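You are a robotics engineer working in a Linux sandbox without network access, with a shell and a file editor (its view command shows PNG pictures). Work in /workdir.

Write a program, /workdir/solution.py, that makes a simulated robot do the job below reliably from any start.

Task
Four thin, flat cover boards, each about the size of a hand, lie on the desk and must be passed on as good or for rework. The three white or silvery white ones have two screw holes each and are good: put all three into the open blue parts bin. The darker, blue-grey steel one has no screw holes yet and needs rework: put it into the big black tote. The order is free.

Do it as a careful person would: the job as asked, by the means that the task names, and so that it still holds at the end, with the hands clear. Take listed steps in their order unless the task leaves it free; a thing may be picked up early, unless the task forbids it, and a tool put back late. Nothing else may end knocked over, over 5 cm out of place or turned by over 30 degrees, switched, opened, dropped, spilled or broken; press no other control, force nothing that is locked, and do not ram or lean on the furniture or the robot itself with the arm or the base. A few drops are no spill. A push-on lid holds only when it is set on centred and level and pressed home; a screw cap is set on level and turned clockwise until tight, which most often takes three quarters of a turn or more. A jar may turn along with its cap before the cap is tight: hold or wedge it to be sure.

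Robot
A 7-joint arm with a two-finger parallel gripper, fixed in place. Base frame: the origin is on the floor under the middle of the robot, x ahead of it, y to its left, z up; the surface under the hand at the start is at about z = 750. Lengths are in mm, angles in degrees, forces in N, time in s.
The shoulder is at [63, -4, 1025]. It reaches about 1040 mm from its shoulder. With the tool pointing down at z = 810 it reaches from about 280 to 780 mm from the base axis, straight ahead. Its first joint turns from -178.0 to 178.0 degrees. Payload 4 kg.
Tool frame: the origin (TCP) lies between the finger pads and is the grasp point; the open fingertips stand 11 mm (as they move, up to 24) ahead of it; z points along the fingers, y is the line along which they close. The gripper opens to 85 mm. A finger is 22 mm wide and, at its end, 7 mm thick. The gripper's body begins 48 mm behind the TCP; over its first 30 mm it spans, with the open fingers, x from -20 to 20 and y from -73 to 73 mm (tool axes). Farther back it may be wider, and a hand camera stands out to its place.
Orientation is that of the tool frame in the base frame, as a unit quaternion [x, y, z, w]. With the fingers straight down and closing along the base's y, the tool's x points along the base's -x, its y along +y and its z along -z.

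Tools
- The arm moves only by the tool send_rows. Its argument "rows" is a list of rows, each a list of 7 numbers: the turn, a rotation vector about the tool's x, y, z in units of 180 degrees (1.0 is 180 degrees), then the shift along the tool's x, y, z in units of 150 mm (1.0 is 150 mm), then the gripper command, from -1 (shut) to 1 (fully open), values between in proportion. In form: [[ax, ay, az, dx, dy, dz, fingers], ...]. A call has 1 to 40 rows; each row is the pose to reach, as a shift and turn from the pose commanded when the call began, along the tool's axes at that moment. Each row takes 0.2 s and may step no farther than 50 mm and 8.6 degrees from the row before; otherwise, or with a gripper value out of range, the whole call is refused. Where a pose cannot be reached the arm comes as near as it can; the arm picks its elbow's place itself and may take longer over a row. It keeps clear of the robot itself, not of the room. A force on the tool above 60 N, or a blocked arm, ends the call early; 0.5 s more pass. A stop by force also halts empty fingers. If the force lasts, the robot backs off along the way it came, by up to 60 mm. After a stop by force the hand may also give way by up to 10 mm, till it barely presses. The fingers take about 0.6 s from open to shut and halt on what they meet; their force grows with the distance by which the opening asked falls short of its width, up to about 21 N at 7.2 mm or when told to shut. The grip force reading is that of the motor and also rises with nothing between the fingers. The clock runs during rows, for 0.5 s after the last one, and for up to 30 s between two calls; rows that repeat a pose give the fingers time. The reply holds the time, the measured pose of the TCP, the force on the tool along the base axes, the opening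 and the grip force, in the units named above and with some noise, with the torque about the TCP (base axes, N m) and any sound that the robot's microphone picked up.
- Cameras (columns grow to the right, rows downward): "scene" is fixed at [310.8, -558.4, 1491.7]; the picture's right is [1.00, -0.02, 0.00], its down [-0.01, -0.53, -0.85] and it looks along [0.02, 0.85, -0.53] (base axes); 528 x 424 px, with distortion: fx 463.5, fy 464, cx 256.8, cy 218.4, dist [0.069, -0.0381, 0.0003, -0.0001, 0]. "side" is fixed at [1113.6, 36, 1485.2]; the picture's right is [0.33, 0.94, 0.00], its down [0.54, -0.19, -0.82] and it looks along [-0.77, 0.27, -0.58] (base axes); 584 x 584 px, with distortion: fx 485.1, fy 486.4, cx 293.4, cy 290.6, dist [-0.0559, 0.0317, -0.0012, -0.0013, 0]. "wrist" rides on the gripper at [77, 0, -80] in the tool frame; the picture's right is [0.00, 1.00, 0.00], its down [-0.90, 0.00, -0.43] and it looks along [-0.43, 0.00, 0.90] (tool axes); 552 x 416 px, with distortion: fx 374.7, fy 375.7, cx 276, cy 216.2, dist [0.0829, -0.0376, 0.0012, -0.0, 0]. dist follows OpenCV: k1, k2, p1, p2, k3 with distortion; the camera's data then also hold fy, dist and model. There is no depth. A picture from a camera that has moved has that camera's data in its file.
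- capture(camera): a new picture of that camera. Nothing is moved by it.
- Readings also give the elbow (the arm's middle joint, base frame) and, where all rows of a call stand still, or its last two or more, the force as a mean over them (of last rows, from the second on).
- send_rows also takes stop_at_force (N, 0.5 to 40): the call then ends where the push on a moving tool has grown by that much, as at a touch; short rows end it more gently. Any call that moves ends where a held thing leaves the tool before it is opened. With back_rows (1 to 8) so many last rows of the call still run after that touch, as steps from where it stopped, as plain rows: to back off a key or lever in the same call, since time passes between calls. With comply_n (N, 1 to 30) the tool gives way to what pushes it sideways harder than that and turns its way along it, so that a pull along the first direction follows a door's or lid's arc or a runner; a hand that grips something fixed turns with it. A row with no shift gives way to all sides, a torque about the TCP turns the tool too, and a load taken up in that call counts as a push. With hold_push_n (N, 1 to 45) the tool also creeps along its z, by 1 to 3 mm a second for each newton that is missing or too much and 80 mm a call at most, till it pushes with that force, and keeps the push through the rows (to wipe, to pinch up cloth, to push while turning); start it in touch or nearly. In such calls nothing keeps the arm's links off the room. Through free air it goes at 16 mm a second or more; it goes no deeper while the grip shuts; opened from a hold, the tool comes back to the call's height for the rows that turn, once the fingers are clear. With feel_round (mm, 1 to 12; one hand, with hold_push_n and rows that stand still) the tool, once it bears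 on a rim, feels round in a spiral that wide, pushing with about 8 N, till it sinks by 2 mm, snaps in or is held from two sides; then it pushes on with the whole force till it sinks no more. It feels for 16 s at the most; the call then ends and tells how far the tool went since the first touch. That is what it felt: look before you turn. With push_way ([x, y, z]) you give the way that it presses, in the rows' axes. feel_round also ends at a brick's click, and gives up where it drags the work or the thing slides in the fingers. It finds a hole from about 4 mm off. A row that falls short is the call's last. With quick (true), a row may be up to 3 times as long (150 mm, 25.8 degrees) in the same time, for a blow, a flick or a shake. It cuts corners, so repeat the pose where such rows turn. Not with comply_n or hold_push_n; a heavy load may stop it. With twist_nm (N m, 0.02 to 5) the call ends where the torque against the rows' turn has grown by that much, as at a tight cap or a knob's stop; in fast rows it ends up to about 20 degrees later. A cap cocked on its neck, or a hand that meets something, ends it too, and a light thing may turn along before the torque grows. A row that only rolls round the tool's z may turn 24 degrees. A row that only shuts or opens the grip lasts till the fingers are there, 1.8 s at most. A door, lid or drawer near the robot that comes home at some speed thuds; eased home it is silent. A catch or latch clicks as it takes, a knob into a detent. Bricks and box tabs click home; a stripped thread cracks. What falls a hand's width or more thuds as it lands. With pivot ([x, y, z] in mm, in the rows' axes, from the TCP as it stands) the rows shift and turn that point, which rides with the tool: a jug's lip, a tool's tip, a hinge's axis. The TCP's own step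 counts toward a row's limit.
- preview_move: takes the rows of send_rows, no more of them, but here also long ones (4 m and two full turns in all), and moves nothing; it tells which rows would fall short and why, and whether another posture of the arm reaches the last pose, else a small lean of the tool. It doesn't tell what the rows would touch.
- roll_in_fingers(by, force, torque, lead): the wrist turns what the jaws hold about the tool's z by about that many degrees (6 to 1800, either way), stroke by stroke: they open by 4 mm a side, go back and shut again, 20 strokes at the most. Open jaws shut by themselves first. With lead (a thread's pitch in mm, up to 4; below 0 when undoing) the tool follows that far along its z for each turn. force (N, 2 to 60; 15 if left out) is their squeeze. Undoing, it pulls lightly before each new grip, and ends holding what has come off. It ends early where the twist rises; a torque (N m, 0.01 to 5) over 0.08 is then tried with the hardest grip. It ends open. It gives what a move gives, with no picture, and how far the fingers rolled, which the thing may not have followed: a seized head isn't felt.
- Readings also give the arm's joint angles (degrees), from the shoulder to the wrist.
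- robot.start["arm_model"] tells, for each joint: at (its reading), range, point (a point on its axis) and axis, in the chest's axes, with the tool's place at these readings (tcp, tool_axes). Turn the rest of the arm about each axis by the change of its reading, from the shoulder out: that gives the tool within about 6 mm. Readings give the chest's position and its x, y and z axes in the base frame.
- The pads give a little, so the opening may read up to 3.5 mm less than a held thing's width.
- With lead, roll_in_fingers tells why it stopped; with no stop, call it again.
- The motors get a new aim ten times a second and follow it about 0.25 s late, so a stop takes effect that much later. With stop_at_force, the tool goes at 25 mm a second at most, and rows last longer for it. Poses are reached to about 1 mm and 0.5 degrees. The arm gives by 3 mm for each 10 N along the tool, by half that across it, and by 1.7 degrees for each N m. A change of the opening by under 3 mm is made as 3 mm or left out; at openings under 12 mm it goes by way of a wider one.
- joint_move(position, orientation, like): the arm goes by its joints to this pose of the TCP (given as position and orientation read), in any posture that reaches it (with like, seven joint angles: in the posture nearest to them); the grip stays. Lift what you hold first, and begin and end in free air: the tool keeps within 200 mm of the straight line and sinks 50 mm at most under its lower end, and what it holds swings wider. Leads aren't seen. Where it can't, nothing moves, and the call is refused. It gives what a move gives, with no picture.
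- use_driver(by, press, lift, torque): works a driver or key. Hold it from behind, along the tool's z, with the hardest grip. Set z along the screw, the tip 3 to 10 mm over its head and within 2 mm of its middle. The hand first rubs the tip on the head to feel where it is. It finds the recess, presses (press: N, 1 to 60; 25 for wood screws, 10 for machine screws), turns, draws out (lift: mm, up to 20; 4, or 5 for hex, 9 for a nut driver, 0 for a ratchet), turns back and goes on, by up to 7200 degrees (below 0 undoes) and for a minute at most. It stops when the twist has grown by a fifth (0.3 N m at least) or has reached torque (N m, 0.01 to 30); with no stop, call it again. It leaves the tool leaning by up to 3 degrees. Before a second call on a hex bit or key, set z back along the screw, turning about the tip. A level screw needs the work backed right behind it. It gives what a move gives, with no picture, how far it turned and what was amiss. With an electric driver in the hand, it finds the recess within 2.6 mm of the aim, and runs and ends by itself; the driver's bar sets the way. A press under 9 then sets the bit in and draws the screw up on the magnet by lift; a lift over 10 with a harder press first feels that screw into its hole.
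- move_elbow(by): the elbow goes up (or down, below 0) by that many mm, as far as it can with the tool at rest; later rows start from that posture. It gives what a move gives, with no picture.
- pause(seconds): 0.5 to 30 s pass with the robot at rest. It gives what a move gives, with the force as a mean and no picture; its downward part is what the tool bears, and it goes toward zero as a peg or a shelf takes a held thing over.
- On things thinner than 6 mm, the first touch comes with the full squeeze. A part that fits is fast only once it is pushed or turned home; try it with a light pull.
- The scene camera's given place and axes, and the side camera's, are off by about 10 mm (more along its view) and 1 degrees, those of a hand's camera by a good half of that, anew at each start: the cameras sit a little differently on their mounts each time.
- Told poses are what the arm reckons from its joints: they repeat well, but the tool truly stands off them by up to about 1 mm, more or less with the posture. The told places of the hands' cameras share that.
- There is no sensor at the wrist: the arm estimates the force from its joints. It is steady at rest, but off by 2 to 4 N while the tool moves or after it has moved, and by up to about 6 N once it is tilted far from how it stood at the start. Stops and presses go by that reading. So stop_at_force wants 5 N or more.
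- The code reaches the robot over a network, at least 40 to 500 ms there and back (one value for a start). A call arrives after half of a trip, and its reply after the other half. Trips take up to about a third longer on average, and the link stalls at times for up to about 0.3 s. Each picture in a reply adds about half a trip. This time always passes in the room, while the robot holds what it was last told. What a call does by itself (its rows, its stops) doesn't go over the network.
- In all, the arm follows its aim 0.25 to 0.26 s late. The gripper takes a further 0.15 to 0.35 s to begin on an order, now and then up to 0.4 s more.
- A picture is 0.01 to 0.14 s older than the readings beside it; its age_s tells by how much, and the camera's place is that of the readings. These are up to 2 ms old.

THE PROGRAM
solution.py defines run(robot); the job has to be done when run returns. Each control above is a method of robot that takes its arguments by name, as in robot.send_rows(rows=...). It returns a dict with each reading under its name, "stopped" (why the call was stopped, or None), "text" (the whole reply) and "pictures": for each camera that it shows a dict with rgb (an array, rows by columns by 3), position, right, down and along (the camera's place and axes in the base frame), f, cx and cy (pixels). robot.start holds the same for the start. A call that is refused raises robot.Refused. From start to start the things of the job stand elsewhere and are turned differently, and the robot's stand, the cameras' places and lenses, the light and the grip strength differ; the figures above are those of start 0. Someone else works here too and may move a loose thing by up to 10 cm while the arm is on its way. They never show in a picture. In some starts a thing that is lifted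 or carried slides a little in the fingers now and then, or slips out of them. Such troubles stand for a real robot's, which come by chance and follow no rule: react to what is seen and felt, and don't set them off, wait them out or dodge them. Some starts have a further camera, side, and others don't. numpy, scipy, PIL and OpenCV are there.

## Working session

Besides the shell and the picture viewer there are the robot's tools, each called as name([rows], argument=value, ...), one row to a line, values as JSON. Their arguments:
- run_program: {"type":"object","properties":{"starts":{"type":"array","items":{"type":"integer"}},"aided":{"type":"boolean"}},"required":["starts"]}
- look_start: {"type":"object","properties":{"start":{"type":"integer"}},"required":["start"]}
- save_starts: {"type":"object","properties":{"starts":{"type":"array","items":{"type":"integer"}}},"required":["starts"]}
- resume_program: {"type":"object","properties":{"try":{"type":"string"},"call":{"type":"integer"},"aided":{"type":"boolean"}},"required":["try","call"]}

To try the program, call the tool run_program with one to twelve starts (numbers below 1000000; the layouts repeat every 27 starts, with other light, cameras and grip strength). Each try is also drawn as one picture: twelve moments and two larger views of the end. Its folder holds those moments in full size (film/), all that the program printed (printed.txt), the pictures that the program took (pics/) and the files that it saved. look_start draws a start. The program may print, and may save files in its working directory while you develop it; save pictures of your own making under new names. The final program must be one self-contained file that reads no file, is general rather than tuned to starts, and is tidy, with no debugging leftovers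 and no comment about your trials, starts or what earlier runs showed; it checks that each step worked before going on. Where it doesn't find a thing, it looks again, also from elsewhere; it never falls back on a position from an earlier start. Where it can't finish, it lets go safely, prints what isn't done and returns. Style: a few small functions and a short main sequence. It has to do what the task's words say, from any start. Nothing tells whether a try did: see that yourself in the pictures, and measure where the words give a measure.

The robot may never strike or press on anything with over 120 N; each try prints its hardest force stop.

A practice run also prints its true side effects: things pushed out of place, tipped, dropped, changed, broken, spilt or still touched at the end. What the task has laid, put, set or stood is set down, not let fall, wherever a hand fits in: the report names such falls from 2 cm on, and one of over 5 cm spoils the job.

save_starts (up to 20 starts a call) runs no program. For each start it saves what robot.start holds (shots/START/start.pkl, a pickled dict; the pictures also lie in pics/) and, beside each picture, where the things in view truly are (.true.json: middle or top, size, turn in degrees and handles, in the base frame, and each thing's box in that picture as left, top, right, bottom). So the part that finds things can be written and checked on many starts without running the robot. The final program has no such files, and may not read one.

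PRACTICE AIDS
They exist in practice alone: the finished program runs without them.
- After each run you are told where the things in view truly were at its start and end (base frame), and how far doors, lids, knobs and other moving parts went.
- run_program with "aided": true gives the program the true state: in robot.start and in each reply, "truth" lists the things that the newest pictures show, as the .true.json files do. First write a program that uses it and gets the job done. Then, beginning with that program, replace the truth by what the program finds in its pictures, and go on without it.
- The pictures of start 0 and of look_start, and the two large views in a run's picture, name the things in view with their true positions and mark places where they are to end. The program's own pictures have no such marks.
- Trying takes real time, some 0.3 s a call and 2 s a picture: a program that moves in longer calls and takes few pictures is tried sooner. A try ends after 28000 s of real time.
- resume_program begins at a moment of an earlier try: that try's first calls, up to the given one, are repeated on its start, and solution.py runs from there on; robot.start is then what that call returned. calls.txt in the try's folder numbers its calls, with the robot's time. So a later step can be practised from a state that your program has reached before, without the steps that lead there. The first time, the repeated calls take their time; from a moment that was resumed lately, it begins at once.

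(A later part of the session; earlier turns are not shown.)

run_program(starts=[3000,3001,3002,3004,3005,3012,3019,3025,3043,3056,3069,3077], aided=true)

```text
start 3000: the program ran to its end; ended at 322 s after 128 calls; force stops 0; side effects: none; picture: runs/032_start3000/film.png
truly, at the start (base frame, mm): blank cover plate middle [415.0, 326.0, 752.0], turned 140.0 degrees; cover plates bin middle [725.0, 301.0, 795.0], turned -135.0 degrees; steel blank plate middle [445.0, 513.0, 751.0], turned -4.0 degrees; black storage tote middle [74.0, 774.0, 835.0], turned -132.0 degrees; blank cover plate middle [568.0, 414.0, 752.0], turned -65.0 degrees; blank cover plate middle [494.0, 223.0, 752.0], turned -55.0 degrees
truly, at the end (base frame, mm): blank cover plate middle [726.0, 301.0, 756.0], turned 44.0 degrees; cover plates bin middle [725.0, 301.0, 795.0], turned -135.0 degrees; steel blank plate middle [76.0, 778.0, 758.0], turned -42.0 degrees; black storage tote middle [74.0, 774.0, 835.0], turned -132.0 degrees; blank cover plate middle [728.0, 300.0, 761.0], turned -135.0 degrees; blank cover plate middle [728.0, 300.0, 766.0], turned -135.0 degrees; purple cordless drill chuck middle [555.0, 220.0, 943.0], turned to -0.0 degrees (shut 0.0, open 360.0); purple cordless drill direction switch middle [638.0, 151.0, 975.0], turned to 20.0 degrees (shut -20.0, open 20.0); purple cordless drill middle [620.0, 166.0, 883.0], turned -130.0 degrees; heat shrink sleeve middle [240.0, 542.0, 752.0], turned -69.0 degrees; heat shrink sleeve middle [252.0, 558.0, 752.0], turned -73.0 degrees; heat shrink sleeve middle [264.0, 574.0, 752.0], turned -77.0 degrees; heat shrink sleeve middle [276.0, 590.0, 752.0], turned -81.0 degrees
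truly, parts that move: telephone one key slides from 0 (shut) to 3 (open) mm: -0 at the start, -0 to -0 on the way, -0 at the end; telephone four key slides from 0 (shut) to 3 (open) mm: -0 at the start, -0 to -0 on the way, -0 at the end; telephone seven key slides from 0 (shut) to 3 (open) mm: -0 at the start, -0 to -0 on the way, -0 at the end; telephone star key slides from 0 (shut) to 3 (open) mm: -0 at the start, -0 to -0 on the way, -0 at the end; telephone two key slides from 0 (shut) to 3 (open) mm: -0 at the start, -0 to -0 on the way, -0 at the end; telephone five key slides from 0 (shut) to 3 (open) mm: -0 at the start, -0 to -0 on the way, -0 at the end; telephone eight key slides from 0 (shut) to 3 (open) mm: -0 at the start, -0 to -0 on the way, -0 at the end; telephone zero key slides from 0 (shut) to 3 (open) mm: -0 at the start, -0 to -0 on the way, -0 at the end
survey8:dbtm MISSs picks trestle put-0 put8 c0.92 LOST[396 302 765] pickw put1 c1.32 slide pickw put6 c1.31 slide LOST[401 317 764] pickw put11 c1.21 cpu50

start 3001: the program ran to its end; ended at 312 s after 114 calls; force stops 0; side effects: none; picture: runs/032_start3001/film.png
truly, at the start (base frame, mm): blank cover plate middle [293.0, 434.0, 752.0], turned 167.0 degrees; cover plates bin middle [725.0, 301.0, 795.0], turned -135.0 degrees; steel blank plate middle [433.0, 543.0, 751.0], turned 28.0 degrees; black storage tote middle [74.0, 774.0, 835.0], turned -132.0 degrees; blank cover plate middle [552.0, 486.0, 752.0], turned -19.0 degrees; blank cover plate middle [462.0, 239.0, 752.0], turned -61.0 degrees; purple cordless drill chuck middle [555.0, 221.0, 943.0], turned to -0.0 degrees (shut 0.0, open 360.0); purple cordless drill direction switch middle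 [638.0, 151.0, 975.0], turned to 20.0 degrees (shut -20.0, open 20.0); purple cordless drill middle [620.0, 166.0, 883.0], turned -130.0 degrees
truly, at the end (base frame, mm): blank cover plate middle [727.0, 300.0, 756.0], turned 45.0 degrees; cover plates bin middle [725.0, 301.0, 795.0], turned -135.0 degrees; steel blank plate middle [72.0, 777.0, 758.0], turned -43.0 degrees; black storage tote middle [74.0, 774.0, 835.0], turned -132.0 degrees; blank cover plate middle [728.0, 299.0, 761.0], turned -135.0 degrees; blank cover plate middle [728.0, 300.0, 766.0], turned -135.0 degrees; purple cordless drill chuck middle [555.0, 221.0, 943.0], turned to -0.0 degrees (shut 0.0, open 360.0); purple cordless drill direction switch middle [638.0, 151.0, 975.0], turned to 20.0 degrees (shut -20.0, open 20.0); purple cordless drill middle [620.0, 166.0, 883.0], turned -130.0 degrees; heat shrink sleeve middle [240.0, 542.0, 752.0], turned -69.0 degrees; heat shrink sleeve middle [252.0, 558.0, 752.0], turned -73.0 degrees; heat shrink sleeve middle [264.0, 574.0, 752.0], turned -77.0 degrees; heat shrink sleeve middle [276.0, 590.0, 752.0], turned -81.0 degrees
truly, parts that move: purple cordless drill chuck turns from 0 (shut) to 360 (open) degrees: -0 at the start, -0 to -0 on the way, -0 at the end; purple cordless drill direction switch turns from -20 (shut) to 20 (open) degrees: 20 at the start, 20 to 20 on the way, 20 at the end; stubby impact driver chuck turns from 0 (shut) to 360 (open) degrees: -0 at the start, -0 to -0 on the way, -0 at the end; monitor power key slides from 0 (shut) to 3 (open) mm: -0 at the start, -0 to -0 on the way, -0 at the end; telephone one key slides from 0 (shut) to 3 (open) mm: -0 at the start, -0 to -0 on the way, -0 at the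 end; telephone two key slides from 0 (shut) to 3 (open) mm: -0 at the start, -0 to -0 on the way, -0 at the end; telephone four key slides from 0 (shut) to 3 (open) mm: -0 at the start, -0 to -0 on the way, -0 at the end; telephone five key slides from 0 (shut) to 3 (open) mm: -0 at the start, -0 to -0 on the way, -0 at the end
survey8:dbtm picks trestle put-1 put6 c0.90 LOST[286 403 763] pickw put-0 c1.29 pickw put4 c1.27 slide pickw put9 c1.29 cpu49

start 3002: the program ran to its end; ended at 431 s after 159 calls; force stops 0; side effects: none; picture: runs/032_start3002/film.png
truly, at the start (base frame, mm): blank cover plate middle [215.0, 339.0, 752.0], turned -177.0 degrees; cover plates bin middle [654.0, 230.0, 795.0], turned -135.0 degrees; steel blank plate middle [346.0, 463.0, 751.0], turned -178.0 degrees; black storage tote middle [3.0, 704.0, 835.0], turned -132.0 degrees; blank cover plate middle [496.0, 398.0, 752.0], turned -174.0 degrees; blank cover plate middle [382.0, 310.0, 752.0], turned -53.0 degrees; purple cordless drill chuck middle [484.0, 150.0, 943.0], turned to -0.0 degrees (shut 0.0, open 360.0); purple cordless drill direction switch middle [567.0, 80.0, 975.0], turned to 20.0 degrees (shut -20.0, open 20.0); purple cordless drill trigger middle [536.0, 106.0, 901.0], slid to -0.0 (shut 0.0, open 8.0); purple cordless drill middle [549.0, 95.0, 883.0], turned -130.0 degrees
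truly, at the end (base frame, mm): blank cover plate middle [659.0, 229.0, 766.0], turned -136.0 degrees; cover plates bin middle [654.0, 230.0, 795.0], turned -135.0 degrees; steel blank plate middle [-7.0, 716.0, 758.0], turned -42.0 degrees; black storage tote middle [3.0, 704.0, 835.0], turned -132.0 degrees; blank cover plate middle [659.0, 229.0, 761.0], turned -136.0 degrees; blank cover plate middle [656.0, 232.0, 756.0], turned -136.0 degrees; purple cordless drill chuck middle [484.0, 150.0, 943.0], turned to -0.0 degrees (shut 0.0, open 360.0); purple cordless drill trigger middle [536.0, 106.0, 901.0], slid to -0.0 (shut 0.0, open 8.0); purple cordless drill direction switch middle [567.0, 80.0, 975.0], turned to 20.0 degrees (shut -20.0, open 20.0); purple cordless drill middle [549.0, 95.0, 883.0], turned -130.0 degrees; heat shrink sleeve middle [170.0, 471.0, 752.0], turned -69.0 degrees; heat shrink sleeve middle [182.0, 487.0, 752.0], turned -73.0 degrees; heat shrink sleeve middle [194.0, 503.0, 752.0], turned -77.0 degrees; heat shrink sleeve middle [206.0, 520.0, 752.0], turned -81.0 degrees; camera monitor middle [663.0, 458.0, 1000.0], turned -45.0 degrees; black test lead middle [195.0, 544.0, 752.0]
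truly, parts that move: purple cordless drill chuck turns from 0 (shut) to 360 (open) degrees: -0 at the start, -0 to -0 on the way, -0 at the end; purple cordless drill direction switch turns from -20 (shut) to 20 (open) degrees: 20 at the start, 20 to 20 on the way, 20 at the end; purple cordless drill trigger slides from 0 (shut) to 8 (open) mm: -0 at the start, -0 to -0 on the way, -0 at the end; stubby impact driver chuck turns from 0 (shut) to 360 (open) degrees: -0 at the start, -0 to -0 on the way, -0 at the end; monitor power key slides from 0 (shut) to 3 (open) mm: -0 at the start, -0 to -0 on the way, -0 at the end; telephone one key slides from 0 (shut) to 3 (open) mm: -0 at the start, -0 to -0 on the way, -0 at the end; telephone two key slides from 0 (shut) to 3 (open) mm: -0 at the start, -0 to -0 on the way, -0 at the end; telephone four key slides from 0 (shut) to 3 (open) mm: -0 at the start, -0 to -0 on the way, -0 at the end
straight survey8:dbtm straight picks trestle LOST[368 441 820] NOPUT picks trestle put-0 LOST[414 400 872] NOPUT picks trestle put-5 put0 c0.92 pickw put0 c1.29 pickw put6 c1.33 pickw put11 c1.30 cpu66

start 3004: the program ran to its end; ended at 273 s after 111 calls; force stops 0; side effects: none; picture: runs/032_start3004/film.png
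truly, at the start (base frame, mm): blank cover plate middle [467.0, 414.0, 752.0], turned -136.0 degrees; cover plates bin middle [760.0, 265.0, 795.0], turned -135.0 degrees; steel blank plate middle [508.0, 575.0, 751.0], turned -46.0 degrees; black storage tote middle [109.0, 739.0, 835.0], turned -132.0 degrees; blank cover plate middle [594.0, 424.0, 752.0], turned -135.0 degrees; blank cover plate middle [453.0, 264.0, 752.0], turned -112.0 degrees; purple cordless drill chuck middle [590.0, 185.0, 943.0], turned to -0.0 degrees (shut 0.0, open 360.0); purple cordless drill direction switch middle [673.0, 116.0, 975.0], turned to 20.0 degrees (shut -20.0, open 20.0); purple cordless drill trigger middle [642.0, 142.0, 901.0], slid to -0.0 (shut 0.0, open 8.0); purple cordless drill middle [655.0, 130.0, 883.0], turned -130.0 degrees; drill battery pack middle [653.0, 132.0, 772.0], turned -130.0 degrees
truly, at the end (base frame, mm): blank cover plate middle [763.0, 265.0, 756.0], turned 45.0 degrees; cover plates bin middle [760.0, 265.0, 795.0], turned -135.0 degrees; steel blank plate middle [99.0, 746.0, 758.0], turned -41.0 degrees; black storage tote middle [109.0, 739.0, 835.0], turned -132.0 degrees; blank cover plate middle [762.0, 264.0, 761.0], turned -135.0 degrees; blank cover plate middle [787.0, 240.0, 766.0], turned -135.0 degrees; purple cordless drill chuck middle [590.0, 185.0, 943.0], turned to -0.0 degrees (shut 0.0, open 360.0); heat shrink sleeve middle [276.0, 506.0, 752.0], turned -69.0 degrees; purple cordless drill direction switch middle [673.0, 116.0, 975.0], turned to 20.0 degrees (shut -20.0, open 20.0); heat shrink sleeve middle [288.0, 523.0, 752.0], turned -73.0 degrees; purple cordless drill middle [655.0, 130.0, 883.0], turned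 -130.0 degrees; heat shrink sleeve middle [300.0, 539.0, 752.0], turned -77.0 degrees; heat shrink sleeve middle [312.0, 555.0, 752.0], turned -81.0 degrees; heat shrink sleeve middle [221.0, 550.0, 752.0], turned -43.0 degrees; heat shrink sleeve middle [233.0, 566.0, 752.0], turned -47.0 degrees; black test lead middle [301.0, 580.0, 752.0]
truly, parts that move: purple cordless drill chuck turns from 0 (shut) to 360 (open) degrees: -0 at the start, -0 to -0 on the way, -0 at the end; purple cordless drill direction switch turns from -20 (shut) to 20 (open) degrees: 20 at the start, 20 to 20 on the way, 20 at the end; purple cordless drill trigger slides from 0 (shut) to 8 (open) mm: -0 at the start, -0 to -0 on the way, -0 at the end; stubby impact driver chuck turns from 0 (shut) to 360 (open) degrees: -0 at the start, -0 to -0 on the way, -0 at the end; telephone one key slides from 0 (shut) to 3 (open) mm: -0 at the start, -0 to -0 on the way, -0 at the end; telephone two key slides from 0 (shut) to 3 (open) mm: -0 at the start, -0 to -0 on the way, -0 at the end; telephone four key slides from 0 (shut) to 3 (open) mm: -0 at the start, -0 to -0 on the way, -0 at the end; telephone three key slides from 0 (shut) to 3 (open) mm: -0 at the start, -0 to -0 on the way, -0 at the end
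survey8:dbtm LOST[529 552 793] picks trestle picks trestle put0 put0 c0.87 pickw put10 c1.25 pickw put6 c1.23 pickw put13 c1.04 cpu45

start 3005: the program ran to its end; ended at 309 s after 115 calls; force stops 0; side effects: none; picture: runs/032_start3005/film.png
truly, at the start (base frame, mm): blank cover plate middle [344.0, 463.0, 752.0], turned -54.0 degrees; cover plates bin middle [689.0, 265.0, 795.0], turned -135.0 degrees; steel blank plate middle [417.0, 530.0, 751.0], turned -45.0 degrees; black storage tote middle [39.0, 739.0, 835.0], turned -132.0 degrees; blank cover plate middle [522.0, 458.0, 752.0], turned -137.0 degrees; blank cover plate middle [443.0, 231.0, 752.0], turned 66.0 degrees; purple cordless drill chuck middle [519.0, 185.0, 943.0], turned to -0.0 degrees (shut 0.0, open 360.0); purple cordless drill direction switch middle [602.0, 116.0, 975.0], turned to 20.0 degrees (shut -20.0, open 20.0); purple cordless drill middle [585.0, 130.0, 883.0], turned -130.0 degrees; drill battery pack middle [582.0, 132.0, 772.0], turned -130.0 degrees; camera monitor middle [698.0, 493.0, 1000.0], turned -45.0 degrees
truly, at the end (base frame, mm): blank cover plate middle [693.0, 264.0, 756.0], turned -135.0 degrees; cover plates bin middle [690.0, 265.0, 795.0], turned -135.0 degrees; steel blank plate middle [30.0, 746.0, 758.0], turned -42.0 degrees; black storage tote middle [39.0, 739.0, 835.0], turned -132.0 degrees; blank cover plate middle [693.0, 265.0, 761.0], turned -135.0 degrees; blank cover plate middle [692.0, 265.0, 766.0], turned 44.0 degrees; purple cordless drill chuck middle [519.0, 185.0, 943.0], turned to -0.0 degrees (shut 0.0, open 360.0); purple cordless drill direction switch middle [602.0, 116.0, 975.0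], turned to 20.0 degrees (shut -20.0, open 20.0); purple cordless drill middle [585.0, 130.0, 883.0], turned -130.0 degrees; heat shrink sleeve middle [205.0, 506.0, 752.0], turned -69.0 degrees; heat shrink sleeve middle [217.0, 523.0, 752.0], turned -73.0 degrees; heat shrink sleeve middle [229.0, 539.0, 752.0], turned -77.0 degrees; heat shrink sleeve middle [241.0, 555.0, 752.0], turned -81.0 degrees; drill battery pack middle [582.0, 132.0, 772.0], turned -130.0 degrees; black test lead middle [230.0, 580.0, 752.0]; heat shrink sleeve middle [150.0, 550.0, 752.0], turned -43.0 degrees
truly, parts that move: purple cordless drill chuck turns from 0 (shut) to 360 (open) degrees: -0 at the start, -0 to -0 on the way, -0 at the end; purple cordless drill direction switch turns from -20 (shut) to 20 (open) degrees: 20 at the start, 20 to 20 on the way, 20 at the end; stubby impact driver chuck turns from 0 (shut) to 360 (open) degrees: -0 at the start, -0 to -0 on the way, -0 at the end; monitor power key slides from 0 (shut) to 3 (open) mm: -0 at the start, -0 to -0 on the way, -0 at the end; telephone one key slides from 0 (shut) to 3 (open) mm: -0 at the start, -0 to -0 on the way, -0 at the end; telephone two key slides from 0 (shut) to 3 (open) mm: -0 at the start, -0 to -0 on the way, -0 at the end; telephone four key slides from 0 (shut) to 3 (open) mm: -0 at the start, -0 to -0 on the way, -0 at the end; telephone three key slides from 0 (shut) to 3 (open) mm: -0 at the start, -0 to -0 on the way, -0 at the end
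survey8:dbtm straight LOST[318 443 764] pickw put0 c1.29 picks trestle put-0 put-0 c0.89 pickw put5 c0.93 slide pickw put10 c1.28 cpu49

start 3012: the program ran to its end; ended at 338 s after 131 calls; force stops 0; side effects: none; picture: runs/032_start3012/film.png
truly, at the start (base frame, mm): blank cover plate middle [256.0, 365.0, 752.0], turned -97.0 degrees; cover plates bin middle [689.0, 265.0, 795.0], turned -135.0 degrees; steel blank plate middle [381.0, 475.0, 751.0], turned -40.0 degrees; black storage tote middle [39.0, 739.0, 835.0], turned -132.0 degrees; blank cover plate middle [484.0, 439.0, 752.0], turned 137.0 degrees; blank cover plate middle [460.0, 237.0, 752.0], turned -132.0 degrees; purple cordless drill chuck middle [519.0, 185.0, 943.0], turned to -0.0 degrees (shut 0.0, open 360.0); purple cordless drill direction switch middle [602.0, 116.0, 975.0], turned to 20.0 degrees (shut -20.0, open 20.0); purple cordless drill trigger middle [571.0, 142.0, 901.0], slid to -0.0 (shut 0.0, open 8.0); purple cordless drill middle [585.0, 130.0, 883.0], turned -130.0 degrees
truly, at the end (base frame, mm): blank cover plate middle [690.0, 264.0, 761.0], turned -137.0 degrees; cover plates bin middle [690.0, 265.0, 795.0], turned -135.0 degrees; steel blank plate middle [30.0, 745.0, 758.0], turned -41.0 degrees; black storage tote middle [39.0, 739.0, 835.0], turned -132.0 degrees; blank cover plate middle [693.0, 262.0, 756.0], turned 45.0 degrees; blank cover plate middle [691.0, 263.0, 766.0], turned -134.0 degrees; purple cordless drill chuck middle [519.0, 185.0, 943.0], turned to -0.0 degrees (shut 0.0, open 360.0); purple cordless drill direction switch middle [602.0, 116.0, 975.0], turned to 20.0 degrees (shut -20.0, open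 20.0); purple cordless drill middle [585.0, 130.0, 883.0], turned -130.0 degrees; heat shrink sleeve middle [205.0, 506.0, 752.0], turned -69.0 degrees; heat shrink sleeve middle [217.0, 523.0, 752.0], turned -73.0 degrees; heat shrink sleeve middle [229.0, 539.0, 752.0], turned -77.0 degrees; heat shrink sleeve middle [241.0, 555.0, 752.0], turned -81.0 degrees; black test lead middle [230.0, 580.0, 752.0]; drill battery pack middle [582.0, 132.0, 772.0], turned -130.0 degrees; heat shrink sleeve middle [150.0, 550.0, 752.0], turned -43.0 degrees
truly, parts that move: purple cordless drill chuck turns from 0 (shut) to 360 (open) degrees: -0 at the start, -0 to -0 on the way, -0 at the end; purple cordless drill direction switch turns from -20 (shut) to 20 (open) degrees: 20 at the start, 20 to 20 on the way, 20 at the end; purple cordless drill trigger slides from 0 (shut) to 8 (open) mm: -0 at the start, -0 to -0 on the way, -0 at the end; telephone one key slides from 0 (shut) to 3 (open) mm: -0 at the start, -0 to -0 on the way, -0 at the end; telephone four key slides from 0 (shut) to 3 (open) mm: -0 at the start, -0 to -0 on the way, -0 at the end; telephone seven key slides from 0 (shut) to 3 (open) mm: -0 at the start, -0 to -0 on the way, -0 at the end; telephone two key slides from 0 (shut) to 3 (open) mm: -0 at the start, -0 to -0 on the way, -0 at the end; telephone five key slides from 0 (shut) to 3 (open) mm: -0 at the start, -0 to -0 on the way, -0 at the end
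straight straight survey8:dbtm straight picks trestle put0 put1 c0.92 pickw put1 c1.34 pickw put6 c1.28 slide pickw put11 c1.09 cpu64

start 3019: the program ran to its end; ended at 361 s after 121 calls; force stops 0; side effects: none; picture: runs/032_start3019/film.png
truly, at the start (base frame, mm): blank cover plate middle [290.0, 447.0, 752.0], turned -59.0 degrees; cover plates bin middle [689.0, 336.0, 795.0], turned -135.0 degrees; steel blank plate middle [370.0, 573.0, 751.0], turned -162.0 degrees; black storage tote middle [39.0, 810.0, 835.0], turned -132.0 degrees; blank cover plate middle [522.0, 465.0, 752.0], turned 62.0 degrees; blank cover plate middle [448.0, 307.0, 752.0], turned -106.0 degrees; purple cordless drill direction switch middle [602.0, 186.0, 975.0], turned to 20.0 degrees (shut -20.0, open 20.0); purple cordless drill chuck middle [519.0, 256.0, 943.0], turned to -0.0 degrees (shut 0.0, open 360.0); purple cordless drill trigger middle [571.0, 212.0, 901.0], slid to -0.0 (shut 0.0, open 8.0); purple cordless drill middle [585.0, 201.0, 883.0], turned -130.0 degrees; drill battery pack middle [582.0, 203.0, 772.0], turned -130.0 degrees; black tape roll middle [721.0, 43.0, 765.0], turned -135.0 degrees
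truly, at the end (base frame, mm): blank cover plate middle [692.0, 335.0, 756.0], turned -135.0 degrees; cover plates bin middle [690.0, 336.0, 795.0], turned -135.0 degrees; steel blank plate middle [30.0, 821.0, 758.0], turned 137.0 degrees; black storage tote middle [39.0, 810.0, 835.0], turned -132.0 degrees; blank cover plate middle [712.0, 313.0, 761.0], turned 45.0 degrees; blank cover plate middle [691.0, 334.0, 766.0], turned -134.0 degrees; purple cordless drill chuck middle [519.0, 256.0, 943.0], turned to -0.0 degrees (shut 0.0, open 360.0); purple cordless drill direction switch middle [602.0, 186.0, 975.0], turned to 20.0 degrees (shut -20.0, open 20.0); purple cordless drill middle [585.0, 201.0, 883.0], turned -130.0 degrees; heat shrink sleeve middle [205.0, 577.0, 752.0], turned -69.0 degrees; drill battery pack middle [582.0, 203.0, 772.0], turned -130.0 degrees; heat shrink sleeve middle [217.0, 593.0, 752.0], turned -73.0 degrees
truly, parts that move: purple cordless drill direction switch turns from -20 (shut) to 20 (open) degrees: 20 at the start, 20 to 20 on the way, 20 at the end; purple cordless drill chuck turns from 0 (shut) to 360 (open) degrees: -0 at the start, -0 to -0 on the way, -0 at the end; purple cordless drill trigger slides from 0 (shut) to 8 (open) mm: -0 at the start, -0 to -0 on the way, -0 at the end; stubby impact driver chuck turns from 0 (shut) to 360 (open) degrees: -0 at the start, -0 to -0 on the way, -0 at the end; monitor power key slides from 0 (shut) to 3 (open) mm: -0 at the start, -0 to -0 on the way, -0 at the end; telephone one key slides from 0 (shut) to 3 (open) mm: -0 at the start, -0 to -0 on the way, -0 at the end; telephone two key slides from 0 (shut) to 3 (open) mm: -0 at the start, -0 to -0 on the way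, -0 at the end; telephone four key slides from 0 (shut) to 3 (open) mm: -0 at the start, -0 to -0 on the way, -0 at the end
straight survey8:dbtm picks trestle put-0 put12 c0.89 pickw put0 c1.32 pickw put6 c1.20 slide pickw put10 c1.29 cpu53

start 3025: the program ran to its end; ended at 263 s after 109 calls; force stops 0; side effects: none; picture: runs/032_start3025/film.png
truly, at the start (base frame, mm): blank cover plate middle [283.0, 396.0, 752.0], turned -135.0 degrees; cover plates bin middle [689.0, 265.0, 795.0], turned -135.0 degrees; steel blank plate middle [352.0, 504.0, 751.0], turned 39.0 degrees; black storage tote middle [39.0, 739.0, 835.0], turned -132.0 degrees; blank cover plate middle [446.0, 410.0, 752.0], turned -86.0 degrees; blank cover plate middle [363.0, 272.0, 752.0], turned -107.0 degrees; purple cordless drill chuck middle [519.0, 185.0, 943.0], turned to -0.0 degrees (shut 0.0, open 360.0)
truly, at the end (base frame, mm): blank cover plate middle [694.0, 265.0, 761.0], turned -135.0 degrees; cover plates bin middle [690.0, 266.0, 795.0], turned -135.0 degrees; steel blank plate middle [31.0, 745.0, 758.0], turned 137.0 degrees; black storage tote middle [39.0, 739.0, 835.0], turned -132.0 degrees; blank cover plate middle [694.0, 263.0, 756.0], turned -135.0 degrees; blank cover plate middle [693.0, 264.0, 766.0], turned -135.0 degrees; purple cordless drill chuck middle [519.0, 185.0, 943.0], turned to -0.0 degrees (shut 0.0, open 360.0); purple cordless drill direction switch middle [602.0, 116.0, 975.0], turned to 20.0 degrees (shut -20.0, open 20.0); purple cordless drill middle [585.0, 130.0, 883.0], turned -130.0 degrees; heat shrink sleeve middle [205.0, 506.0, 752.0], turned -69.0 degrees; heat shrink sleeve middle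 [217.0, 523.0, 752.0], turned -73.0 degrees; heat shrink sleeve middle [229.0, 539.0, 752.0], turned -77.0 degrees; heat shrink sleeve middle [241.0, 555.0, 752.0], turned -81.0 degrees; drill battery pack middle [582.0, 132.0, 772.0], turned -130.0 degrees; black test lead middle [230.0, 580.0, 752.0]; heat shrink sleeve middle [150.0, 550.0, 752.0], turned -43.0 degrees
truly, parts that move: purple cordless drill chuck turns from 0 (shut) to 360 (open) degrees: -0 at the start, -0 to -0 on the way, -0 at the end; telephone one key slides from 0 (shut) to 3 (open) mm: -0 at the start, -0 to -0 on the way, -0 at the end; telephone four key slides from 0 (shut) to 3 (open) mm: -0 at the start, -0 to -0 on the way, -0 at the end; telephone seven key slides from 0 (shut) to 3 (open) mm: -0 at the start, -0 to -0 on the way, -0 at the end; telephone two key slides from 0 (shut) to 3 (open) mm: -0 at the start, -0 to -0 on the way, -0 at the end; purple cordless drill direction switch turns from -20 (shut) to 20 (open) degrees: 20 at the start, 20 to 20 on the way, 20 at the end; stubby impact driver chuck turns from 0 (shut) to 360 (open) degrees: -0 at the start, -0 to -0 on the way, -0 at the end; monitor power key slides from 0 (shut) to 3 (open) mm: -0 at the start, -0 to -0 on the way, -0 at the end
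straight survey8:dbtm picks trestle put0 put0 c0.90 MISSw pickw put0 c1.35 pickw put5 c0.91 pickw put10 c1.32 cpu44

start 3043: the program ran to its end; ended at 254 s after 108 calls; force stops 0; side effects: none; picture: runs/032_start3043/film.png
truly, at the start (base frame, mm): blank cover plate middle [343.0, 436.0, 752.0], turned -163.0 degrees; cover plates bin middle [689.0, 265.0, 795.0], turned -135.0 degrees; steel blank plate middle [417.0, 530.0, 751.0], turned -45.0 degrees; black storage tote middle [39.0, 739.0, 835.0], turned -132.0 degrees; blank cover plate middle [551.0, 412.0, 752.0], turned 28.0 degrees; blank cover plate middle [411.0, 226.0, 752.0], turned 57.0 degrees
truly, at the end (base frame, mm): blank cover plate middle [690.0, 263.0, 756.0], turned -135.0 degrees; cover plates bin middle [690.0, 266.0, 795.0], turned -135.0 degrees; steel blank plate middle [27.0, 750.0, 758.0], turned -41.0 degrees; black storage tote middle [39.0, 739.0, 835.0], turned -132.0 degrees; blank cover plate middle [710.0, 241.0, 761.0], turned 44.0 degrees; blank cover plate middle [710.0, 240.0, 766.0], turned 44.0 degrees; purple cordless drill chuck middle [519.0, 185.0, 943.0], turned to -0.0 degrees (shut 0.0, open 360.0); purple cordless drill direction switch middle [602.0, 116.0, 975.0], turned to 20.0 degrees (shut -20.0, open 20.0); purple cordless drill middle [585.0, 130.0, 883.0], turned -130.0 degrees; heat shrink sleeve middle [205.0, 506.0, 752.0], turned -69.0 degrees; heat shrink sleeve middle [217.0, 523.0, 752.0], turned -73.0 degrees; heat shrink sleeve middle [229.0, 539.0, 752.0], turned -77.0 degrees; heat shrink sleeve middle [241.0, 555.0, 752.0], turned -81.0 degrees; drill battery pack middle [582.0, 132.0, 772.0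], turned -130.0 degrees; black test lead middle [230.0, 580.0, 752.0]; heat shrink sleeve middle [150.0, 550.0, 752.0], turned -43.0 degrees
truly, parts that move: telephone one key slides from 0 (shut) to 3 (open) mm: -0 at the start, -0 to -0 on the way, -0 at the end; telephone four key slides from 0 (shut) to 3 (open) mm: -0 at the start, -0 to -0 on the way, -0 at the end; telephone seven key slides from 0 (shut) to 3 (open) mm: -0 at the start, -0 to -0 on the way, -0 at the end; telephone star key slides from 0 (shut) to 3 (open) mm: -0 at the start, -0 to -0 on the way, -0 at the end; telephone two key slides from 0 (shut) to 3 (open) mm: -0 at the start, -0 to -0 on the way, -0 at the end; telephone five key slides from 0 (shut) to 3 (open) mm: -0 at the start, -0 to -0 on the way, -0 at the end; telephone eight key slides from 0 (shut) to 3 (open) mm: -0 at the start, -0 to -0 on the way, -0 at the end; telephone zero key slides from 0 (shut) to 3 (open) mm: -0 at the start, -0 to -0 on the way, -0 at the end
straight survey8:dbtm straight picks trestle put1 put2 c0.90 pickw put2 c0.90 pickw put7 c1.11 pickw put12 c1.09 cpu46

start 3056: the program ran to its end; ended at 249 s after 105 calls; force stops 0; side effects: none; picture: runs/032_start3056/film.png
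truly, at the start (base frame, mm): blank cover plate middle [215.0, 339.0, 752.0], turned -177.0 degrees; cover plates bin middle [654.0, 230.0, 795.0], turned -135.0 degrees; steel blank plate middle [346.0, 463.0, 751.0], turned -178.0 degrees; black storage tote middle [3.0, 704.0, 835.0], turned -132.0 degrees; blank cover plate middle [496.0, 398.0, 752.0], turned -174.0 degrees; blank cover plate middle [382.0, 310.0, 752.0], turned -53.0 degrees; purple cordless drill chuck middle [484.0, 150.0, 943.0], turned to -0.0 degrees (shut 0.0, open 360.0); purple cordless drill direction switch middle [567.0, 80.0, 975.0], turned to 20.0 degrees (shut -20.0, open 20.0); purple cordless drill trigger middle [536.0, 106.0, 901.0], slid to -0.0 (shut 0.0, open 8.0); purple cordless drill middle [549.0, 95.0, 883.0], turned -130.0 degrees; drill battery pack middle [547.0, 97.0, 772.0], turned -130.0 degrees
truly, at the end (base frame, mm): blank cover plate middle [657.0, 227.0, 766.0], turned -134.0 degrees; cover plates bin middle [654.0, 230.0, 795.0], turned -135.0 degrees; steel blank plate middle [-6.0, 713.0, 758.0], turned -43.0 degrees; black storage tote middle [3.0, 704.0, 835.0], turned -132.0 degrees; blank cover plate middle [657.0, 227.0, 761.0], turned -135.0 degrees; blank cover plate middle [656.0, 227.0, 756.0], turned -135.0 degrees; purple cordless drill chuck middle [484.0, 150.0, 943.0], turned to -0.0 degrees (shut 0.0, open 360.0); purple cordless drill direction switch middle [567.0, 80.0, 975.0], turned to 20.0 degrees (shut -20.0, open 20.0); purple cordless drill middle [549.0, 95.0, 883.0], turned -130.0 degrees; heat shrink sleeve middle [170.0, 471.0, 752.0], turned -69.0 degrees; heat shrink sleeve middle [182.0, 487.0, 752.0], turned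 -73.0 degrees; heat shrink sleeve middle [194.0, 503.0, 752.0], turned -77.0 degrees; heat shrink sleeve middle [206.0, 520.0, 752.0], turned -81.0 degrees; camera monitor middle [663.0, 458.0, 1000.0], turned -45.0 degrees; black test lead middle [195.0, 544.0, 752.0]; drill battery pack middle [547.0, 97.0, 772.0], turned -130.0 degrees
truly, parts that move: purple cordless drill chuck turns from 0 (shut) to 360 (open) degrees: -0 at the start, -0 to -0 on the way, -0 at the end; purple cordless drill direction switch turns from -20 (shut) to 20 (open) degrees: 20 at the start, 20 to 20 on the way, 20 at the end; purple cordless drill trigger slides from 0 (shut) to 8 (open) mm: -0 at the start, -0 to -0 on the way, -0 at the end; telephone one key slides from 0 (shut) to 3 (open) mm: -0 at the start, -0 to -0 on the way, -0 at the end; telephone four key slides from 0 (shut) to 3 (open) mm: -0 at the start, -0 to -0 on the way, -0 at the end; telephone two key slides from 0 (shut) to 3 (open) mm: -0 at the start, -0 to -0 on the way, -0 at the end; telephone seven key slides from 0 (shut) to 3 (open) mm: -0 at the start, -0 to -0 on the way, -0 at the end; telephone five key slides from 0 (shut) to 3 (open) mm: -0 at the start, -0 to -0 on the way, -0 at the end
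straight survey8:dbtm straight picks trestle put0 put0 c0.86 pickw put1 c1.27 pickw put6 c1.24 pickw put11 c1.27 cpu44

start 3069: the program ran to its end; ended at 285 s after 108 calls; force stops 0; side effects: none; picture: runs/032_start3069/film.png
truly, at the start (base frame, mm): blank cover plate middle [287.0, 380.0, 752.0], turned -177.0 degrees; cover plates bin middle [689.0, 265.0, 795.0], turned -135.0 degrees; steel blank plate middle [428.0, 542.0, 751.0], turned 56.0 degrees; black storage tote middle [71.0, 778.0, 835.0], turned -136.0 degrees; blank cover plate middle [503.0, 439.0, 752.0], turned -142.0 degrees; blank cover plate middle [395.0, 233.0, 752.0], turned -138.0 degrees; purple cordless drill chuck middle [519.0, 185.0, 943.0], turned to -0.0 degrees (shut 0.0, open 360.0); purple cordless drill direction switch middle [602.0, 116.0, 975.0], turned to 20.0 degrees (shut -20.0, open 20.0); purple cordless drill trigger middle [571.0, 142.0, 901.0], slid to -0.0 (shut 0.0, open 8.0); purple cordless drill middle [585.0, 130.0, 883.0], turned -130.0 degrees
truly, at the end (base frame, mm): blank cover plate middle [692.0, 264.0, 756.0], turned -135.0 degrees; cover plates bin middle [690.0, 266.0, 795.0], turned -135.0 degrees; steel blank plate middle [64.0, 791.0, 758.0], turned -47.0 degrees; black storage tote middle [71.0, 778.0, 835.0], turned -136.0 degrees; blank cover plate middle [691.0, 263.0, 761.0], turned -135.0 degrees; blank cover plate middle [711.0, 243.0, 766.0], turned -136.0 degrees; purple cordless drill chuck middle [519.0, 185.0, 943.0], turned to -0.0 degrees (shut 0.0, open 360.0); purple cordless drill direction switch middle [602.0, 116.0, 975.0], turned to 20.0 degrees (shut -20.0, open 20.0); purple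 cordless drill middle [585.0, 130.0, 883.0], turned -130.0 degrees; heat shrink sleeve middle [205.0, 506.0, 752.0], turned -69.0 degrees; heat shrink sleeve middle [217.0, 523.0, 752.0], turned -73.0 degrees; heat shrink sleeve middle [229.0, 539.0, 752.0], turned -77.0 degrees; heat shrink sleeve middle [241.0, 555.0, 752.0], turned -81.0 degrees; drill battery pack middle [582.0, 132.0, 772.0], turned -130.0 degrees; black test lead middle [230.0, 580.0, 752.0]; heat shrink sleeve middle [150.0, 550.0, 752.0], turned -43.0 degrees
truly, parts that move: purple cordless drill chuck turns from 0 (shut) to 360 (open) degrees: -0 at the start, -0 to -0 on the way, -0 at the end; purple cordless drill direction switch turns from -20 (shut) to 20 (open) degrees: 20 at the start, 20 to 20 on the way, 20 at the end; purple cordless drill trigger slides from 0 (shut) to 8 (open) mm: -0 at the start, -0 to -0 on the way, -0 at the end; telephone one key slides from 0 (shut) to 3 (open) mm: -0 at the start, -0 to -0 on the way, -0 at the end; telephone four key slides from 0 (shut) to 3 (open) mm: -0 at the start, -0 to -0 on the way, -0 at the end; telephone seven key slides from 0 (shut) to 3 (open) mm: -0 at the start, -0 to -0 on the way, -0 at the end; telephone two key slides from 0 (shut) to 3 (open) mm: -0 at the start, -0 to -0 on the way, -0 at the end; stubby impact driver chuck turns from 0 (shut) to 360 (open) degrees: -0 at the start, -0 to -0 on the way, -0 at the end
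straight straight survey8:dbtm picks trestle put1 put10 c0.88 pickw put1 c1.25 pickw put6 c1.27 pickw put11 c1.12 cpu47

start 3077: the program ran to its end; ended at 307 s after 109 calls; force stops 0; side effects: none; picture: runs/032_start3077/film.png
truly, at the start (base frame, mm): blank cover plate middle [327.0, 373.0, 752.0], turned -127.0 degrees; cover plates bin middle [689.0, 195.0, 795.0], turned -135.0 degrees; steel blank plate middle [417.0, 460.0, 751.0], turned -45.0 degrees; black storage tote middle [39.0, 668.0, 835.0], turned -132.0 degrees; blank cover plate middle [574.0, 359.0, 752.0], turned -129.0 degrees; blank cover plate middle [429.0, 248.0, 752.0], turned 101.0 degrees; purple cordless drill chuck middle [519.0, 114.0, 943.0], turned to -0.0 degrees (shut 0.0, open 360.0); heat shrink sleeve middle [205.0, 436.0, 752.0], turned -69.0 degrees; heat shrink sleeve middle [217.0, 452.0, 752.0], turned -73.0 degrees; heat shrink sleeve middle [229.0, 468.0, 752.0], turned -77.0 degrees; heat shrink sleeve middle [241.0, 484.0, 752.0], turned -81.0 degrees; heat shrink sleeve middle [150.0, 479.0, 752.0], turned -43.0 degrees; black test lead middle [230.0, 509.0, 752.0]; heat shrink sleeve middle [162.0, 496.0, 752.0], turned -47.0 degrees; heat shrink sleeve middle [174.0, 512.0, 752.0], turned -51.0 degrees
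truly, at the end (base frame, mm): blank cover plate middle [693.0, 197.0, 761.0], turned -136.0 degrees; cover plates bin middle [690.0, 195.0, 795.0], turned -135.0 degrees; steel blank plate middle [31.0, 676.0, 758.0], turned -42.0 degrees; black storage tote middle [39.0, 668.0, 835.0], turned -132.0 degrees; blank cover plate middle [715.0, 175.0, 766.0], turned -136.0 degrees; blank cover plate middle [693.0, 198.0, 756.0], turned 44.0 degrees; purple cordless drill chuck middle [519.0, 114.0, 943.0], turned to -0.0 degrees (shut 0.0, open 360.0); heat shrink sleeve middle [205.0, 436.0, 752.0], turned -69.0 degrees; purple cordless drill direction switch middle [602.0, 45.0, 975.0], turned to 20.0 degrees (shut -20.0, open 20.0); heat shrink sleeve middle [217.0, 452.0, 752.0], turned -73.0 degrees; heat shrink sleeve middle [229.0, 468.0, 752.0], turned -77.0 degrees; heat shrink sleeve middle [241.0, 484.0, 752.0], turned -81.0 degrees; purple cordless drill middle [585.0, 60.0, 883.0], turned -130.0 degrees; black test lead middle [230.0, 509.0, 752.0]; heat shrink sleeve middle [150.0, 479.0, 752.0], turned -43.0 degrees; heat shrink sleeve middle [162.0, 496.0, 752.0], turned -47.0 degrees
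truly, parts that move: purple cordless drill chuck turns from 0 (shut) to 360 (open) degrees: -0 at the start, -0 to -0 on the way, -0 at the end; telephone one key slides from 0 (shut) to 3 (open) mm: -0 at the start, -0 to -0 on the way, -0 at the end; telephone four key slides from 0 (shut) to 3 (open) mm: -0 at the start, -0 to -0 on the way, -0 at the end; telephone two key slides from 0 (shut) to 3 (open) mm: -0 at the start, -0 to -0 on the way, -0 at the end; telephone five key slides from 0 (shut) to 3 (open) mm: -0 at the start, -0 to -0 on the way, -0 at the end; telephone seven key slides from 0 (shut) to 3 (open) mm: -0 at the start, -0 to -0 on the way, -0 at the end; telephone three key slides from 0 (shut) to 3 (open) mm: -0 at the start, -0 to -0 on the way, -0 at the end; telephone eight key slides from 0 (shut) to 3 (open) mm: -0 at the start, -0 to -0 on the way, -0 at the end
straight survey8:dbtm straight picks trestle put-0 put0 c0.90 pickw put0 c1.26 pickw put5 c1.27 pickw put10 c1.12 cpu48
```

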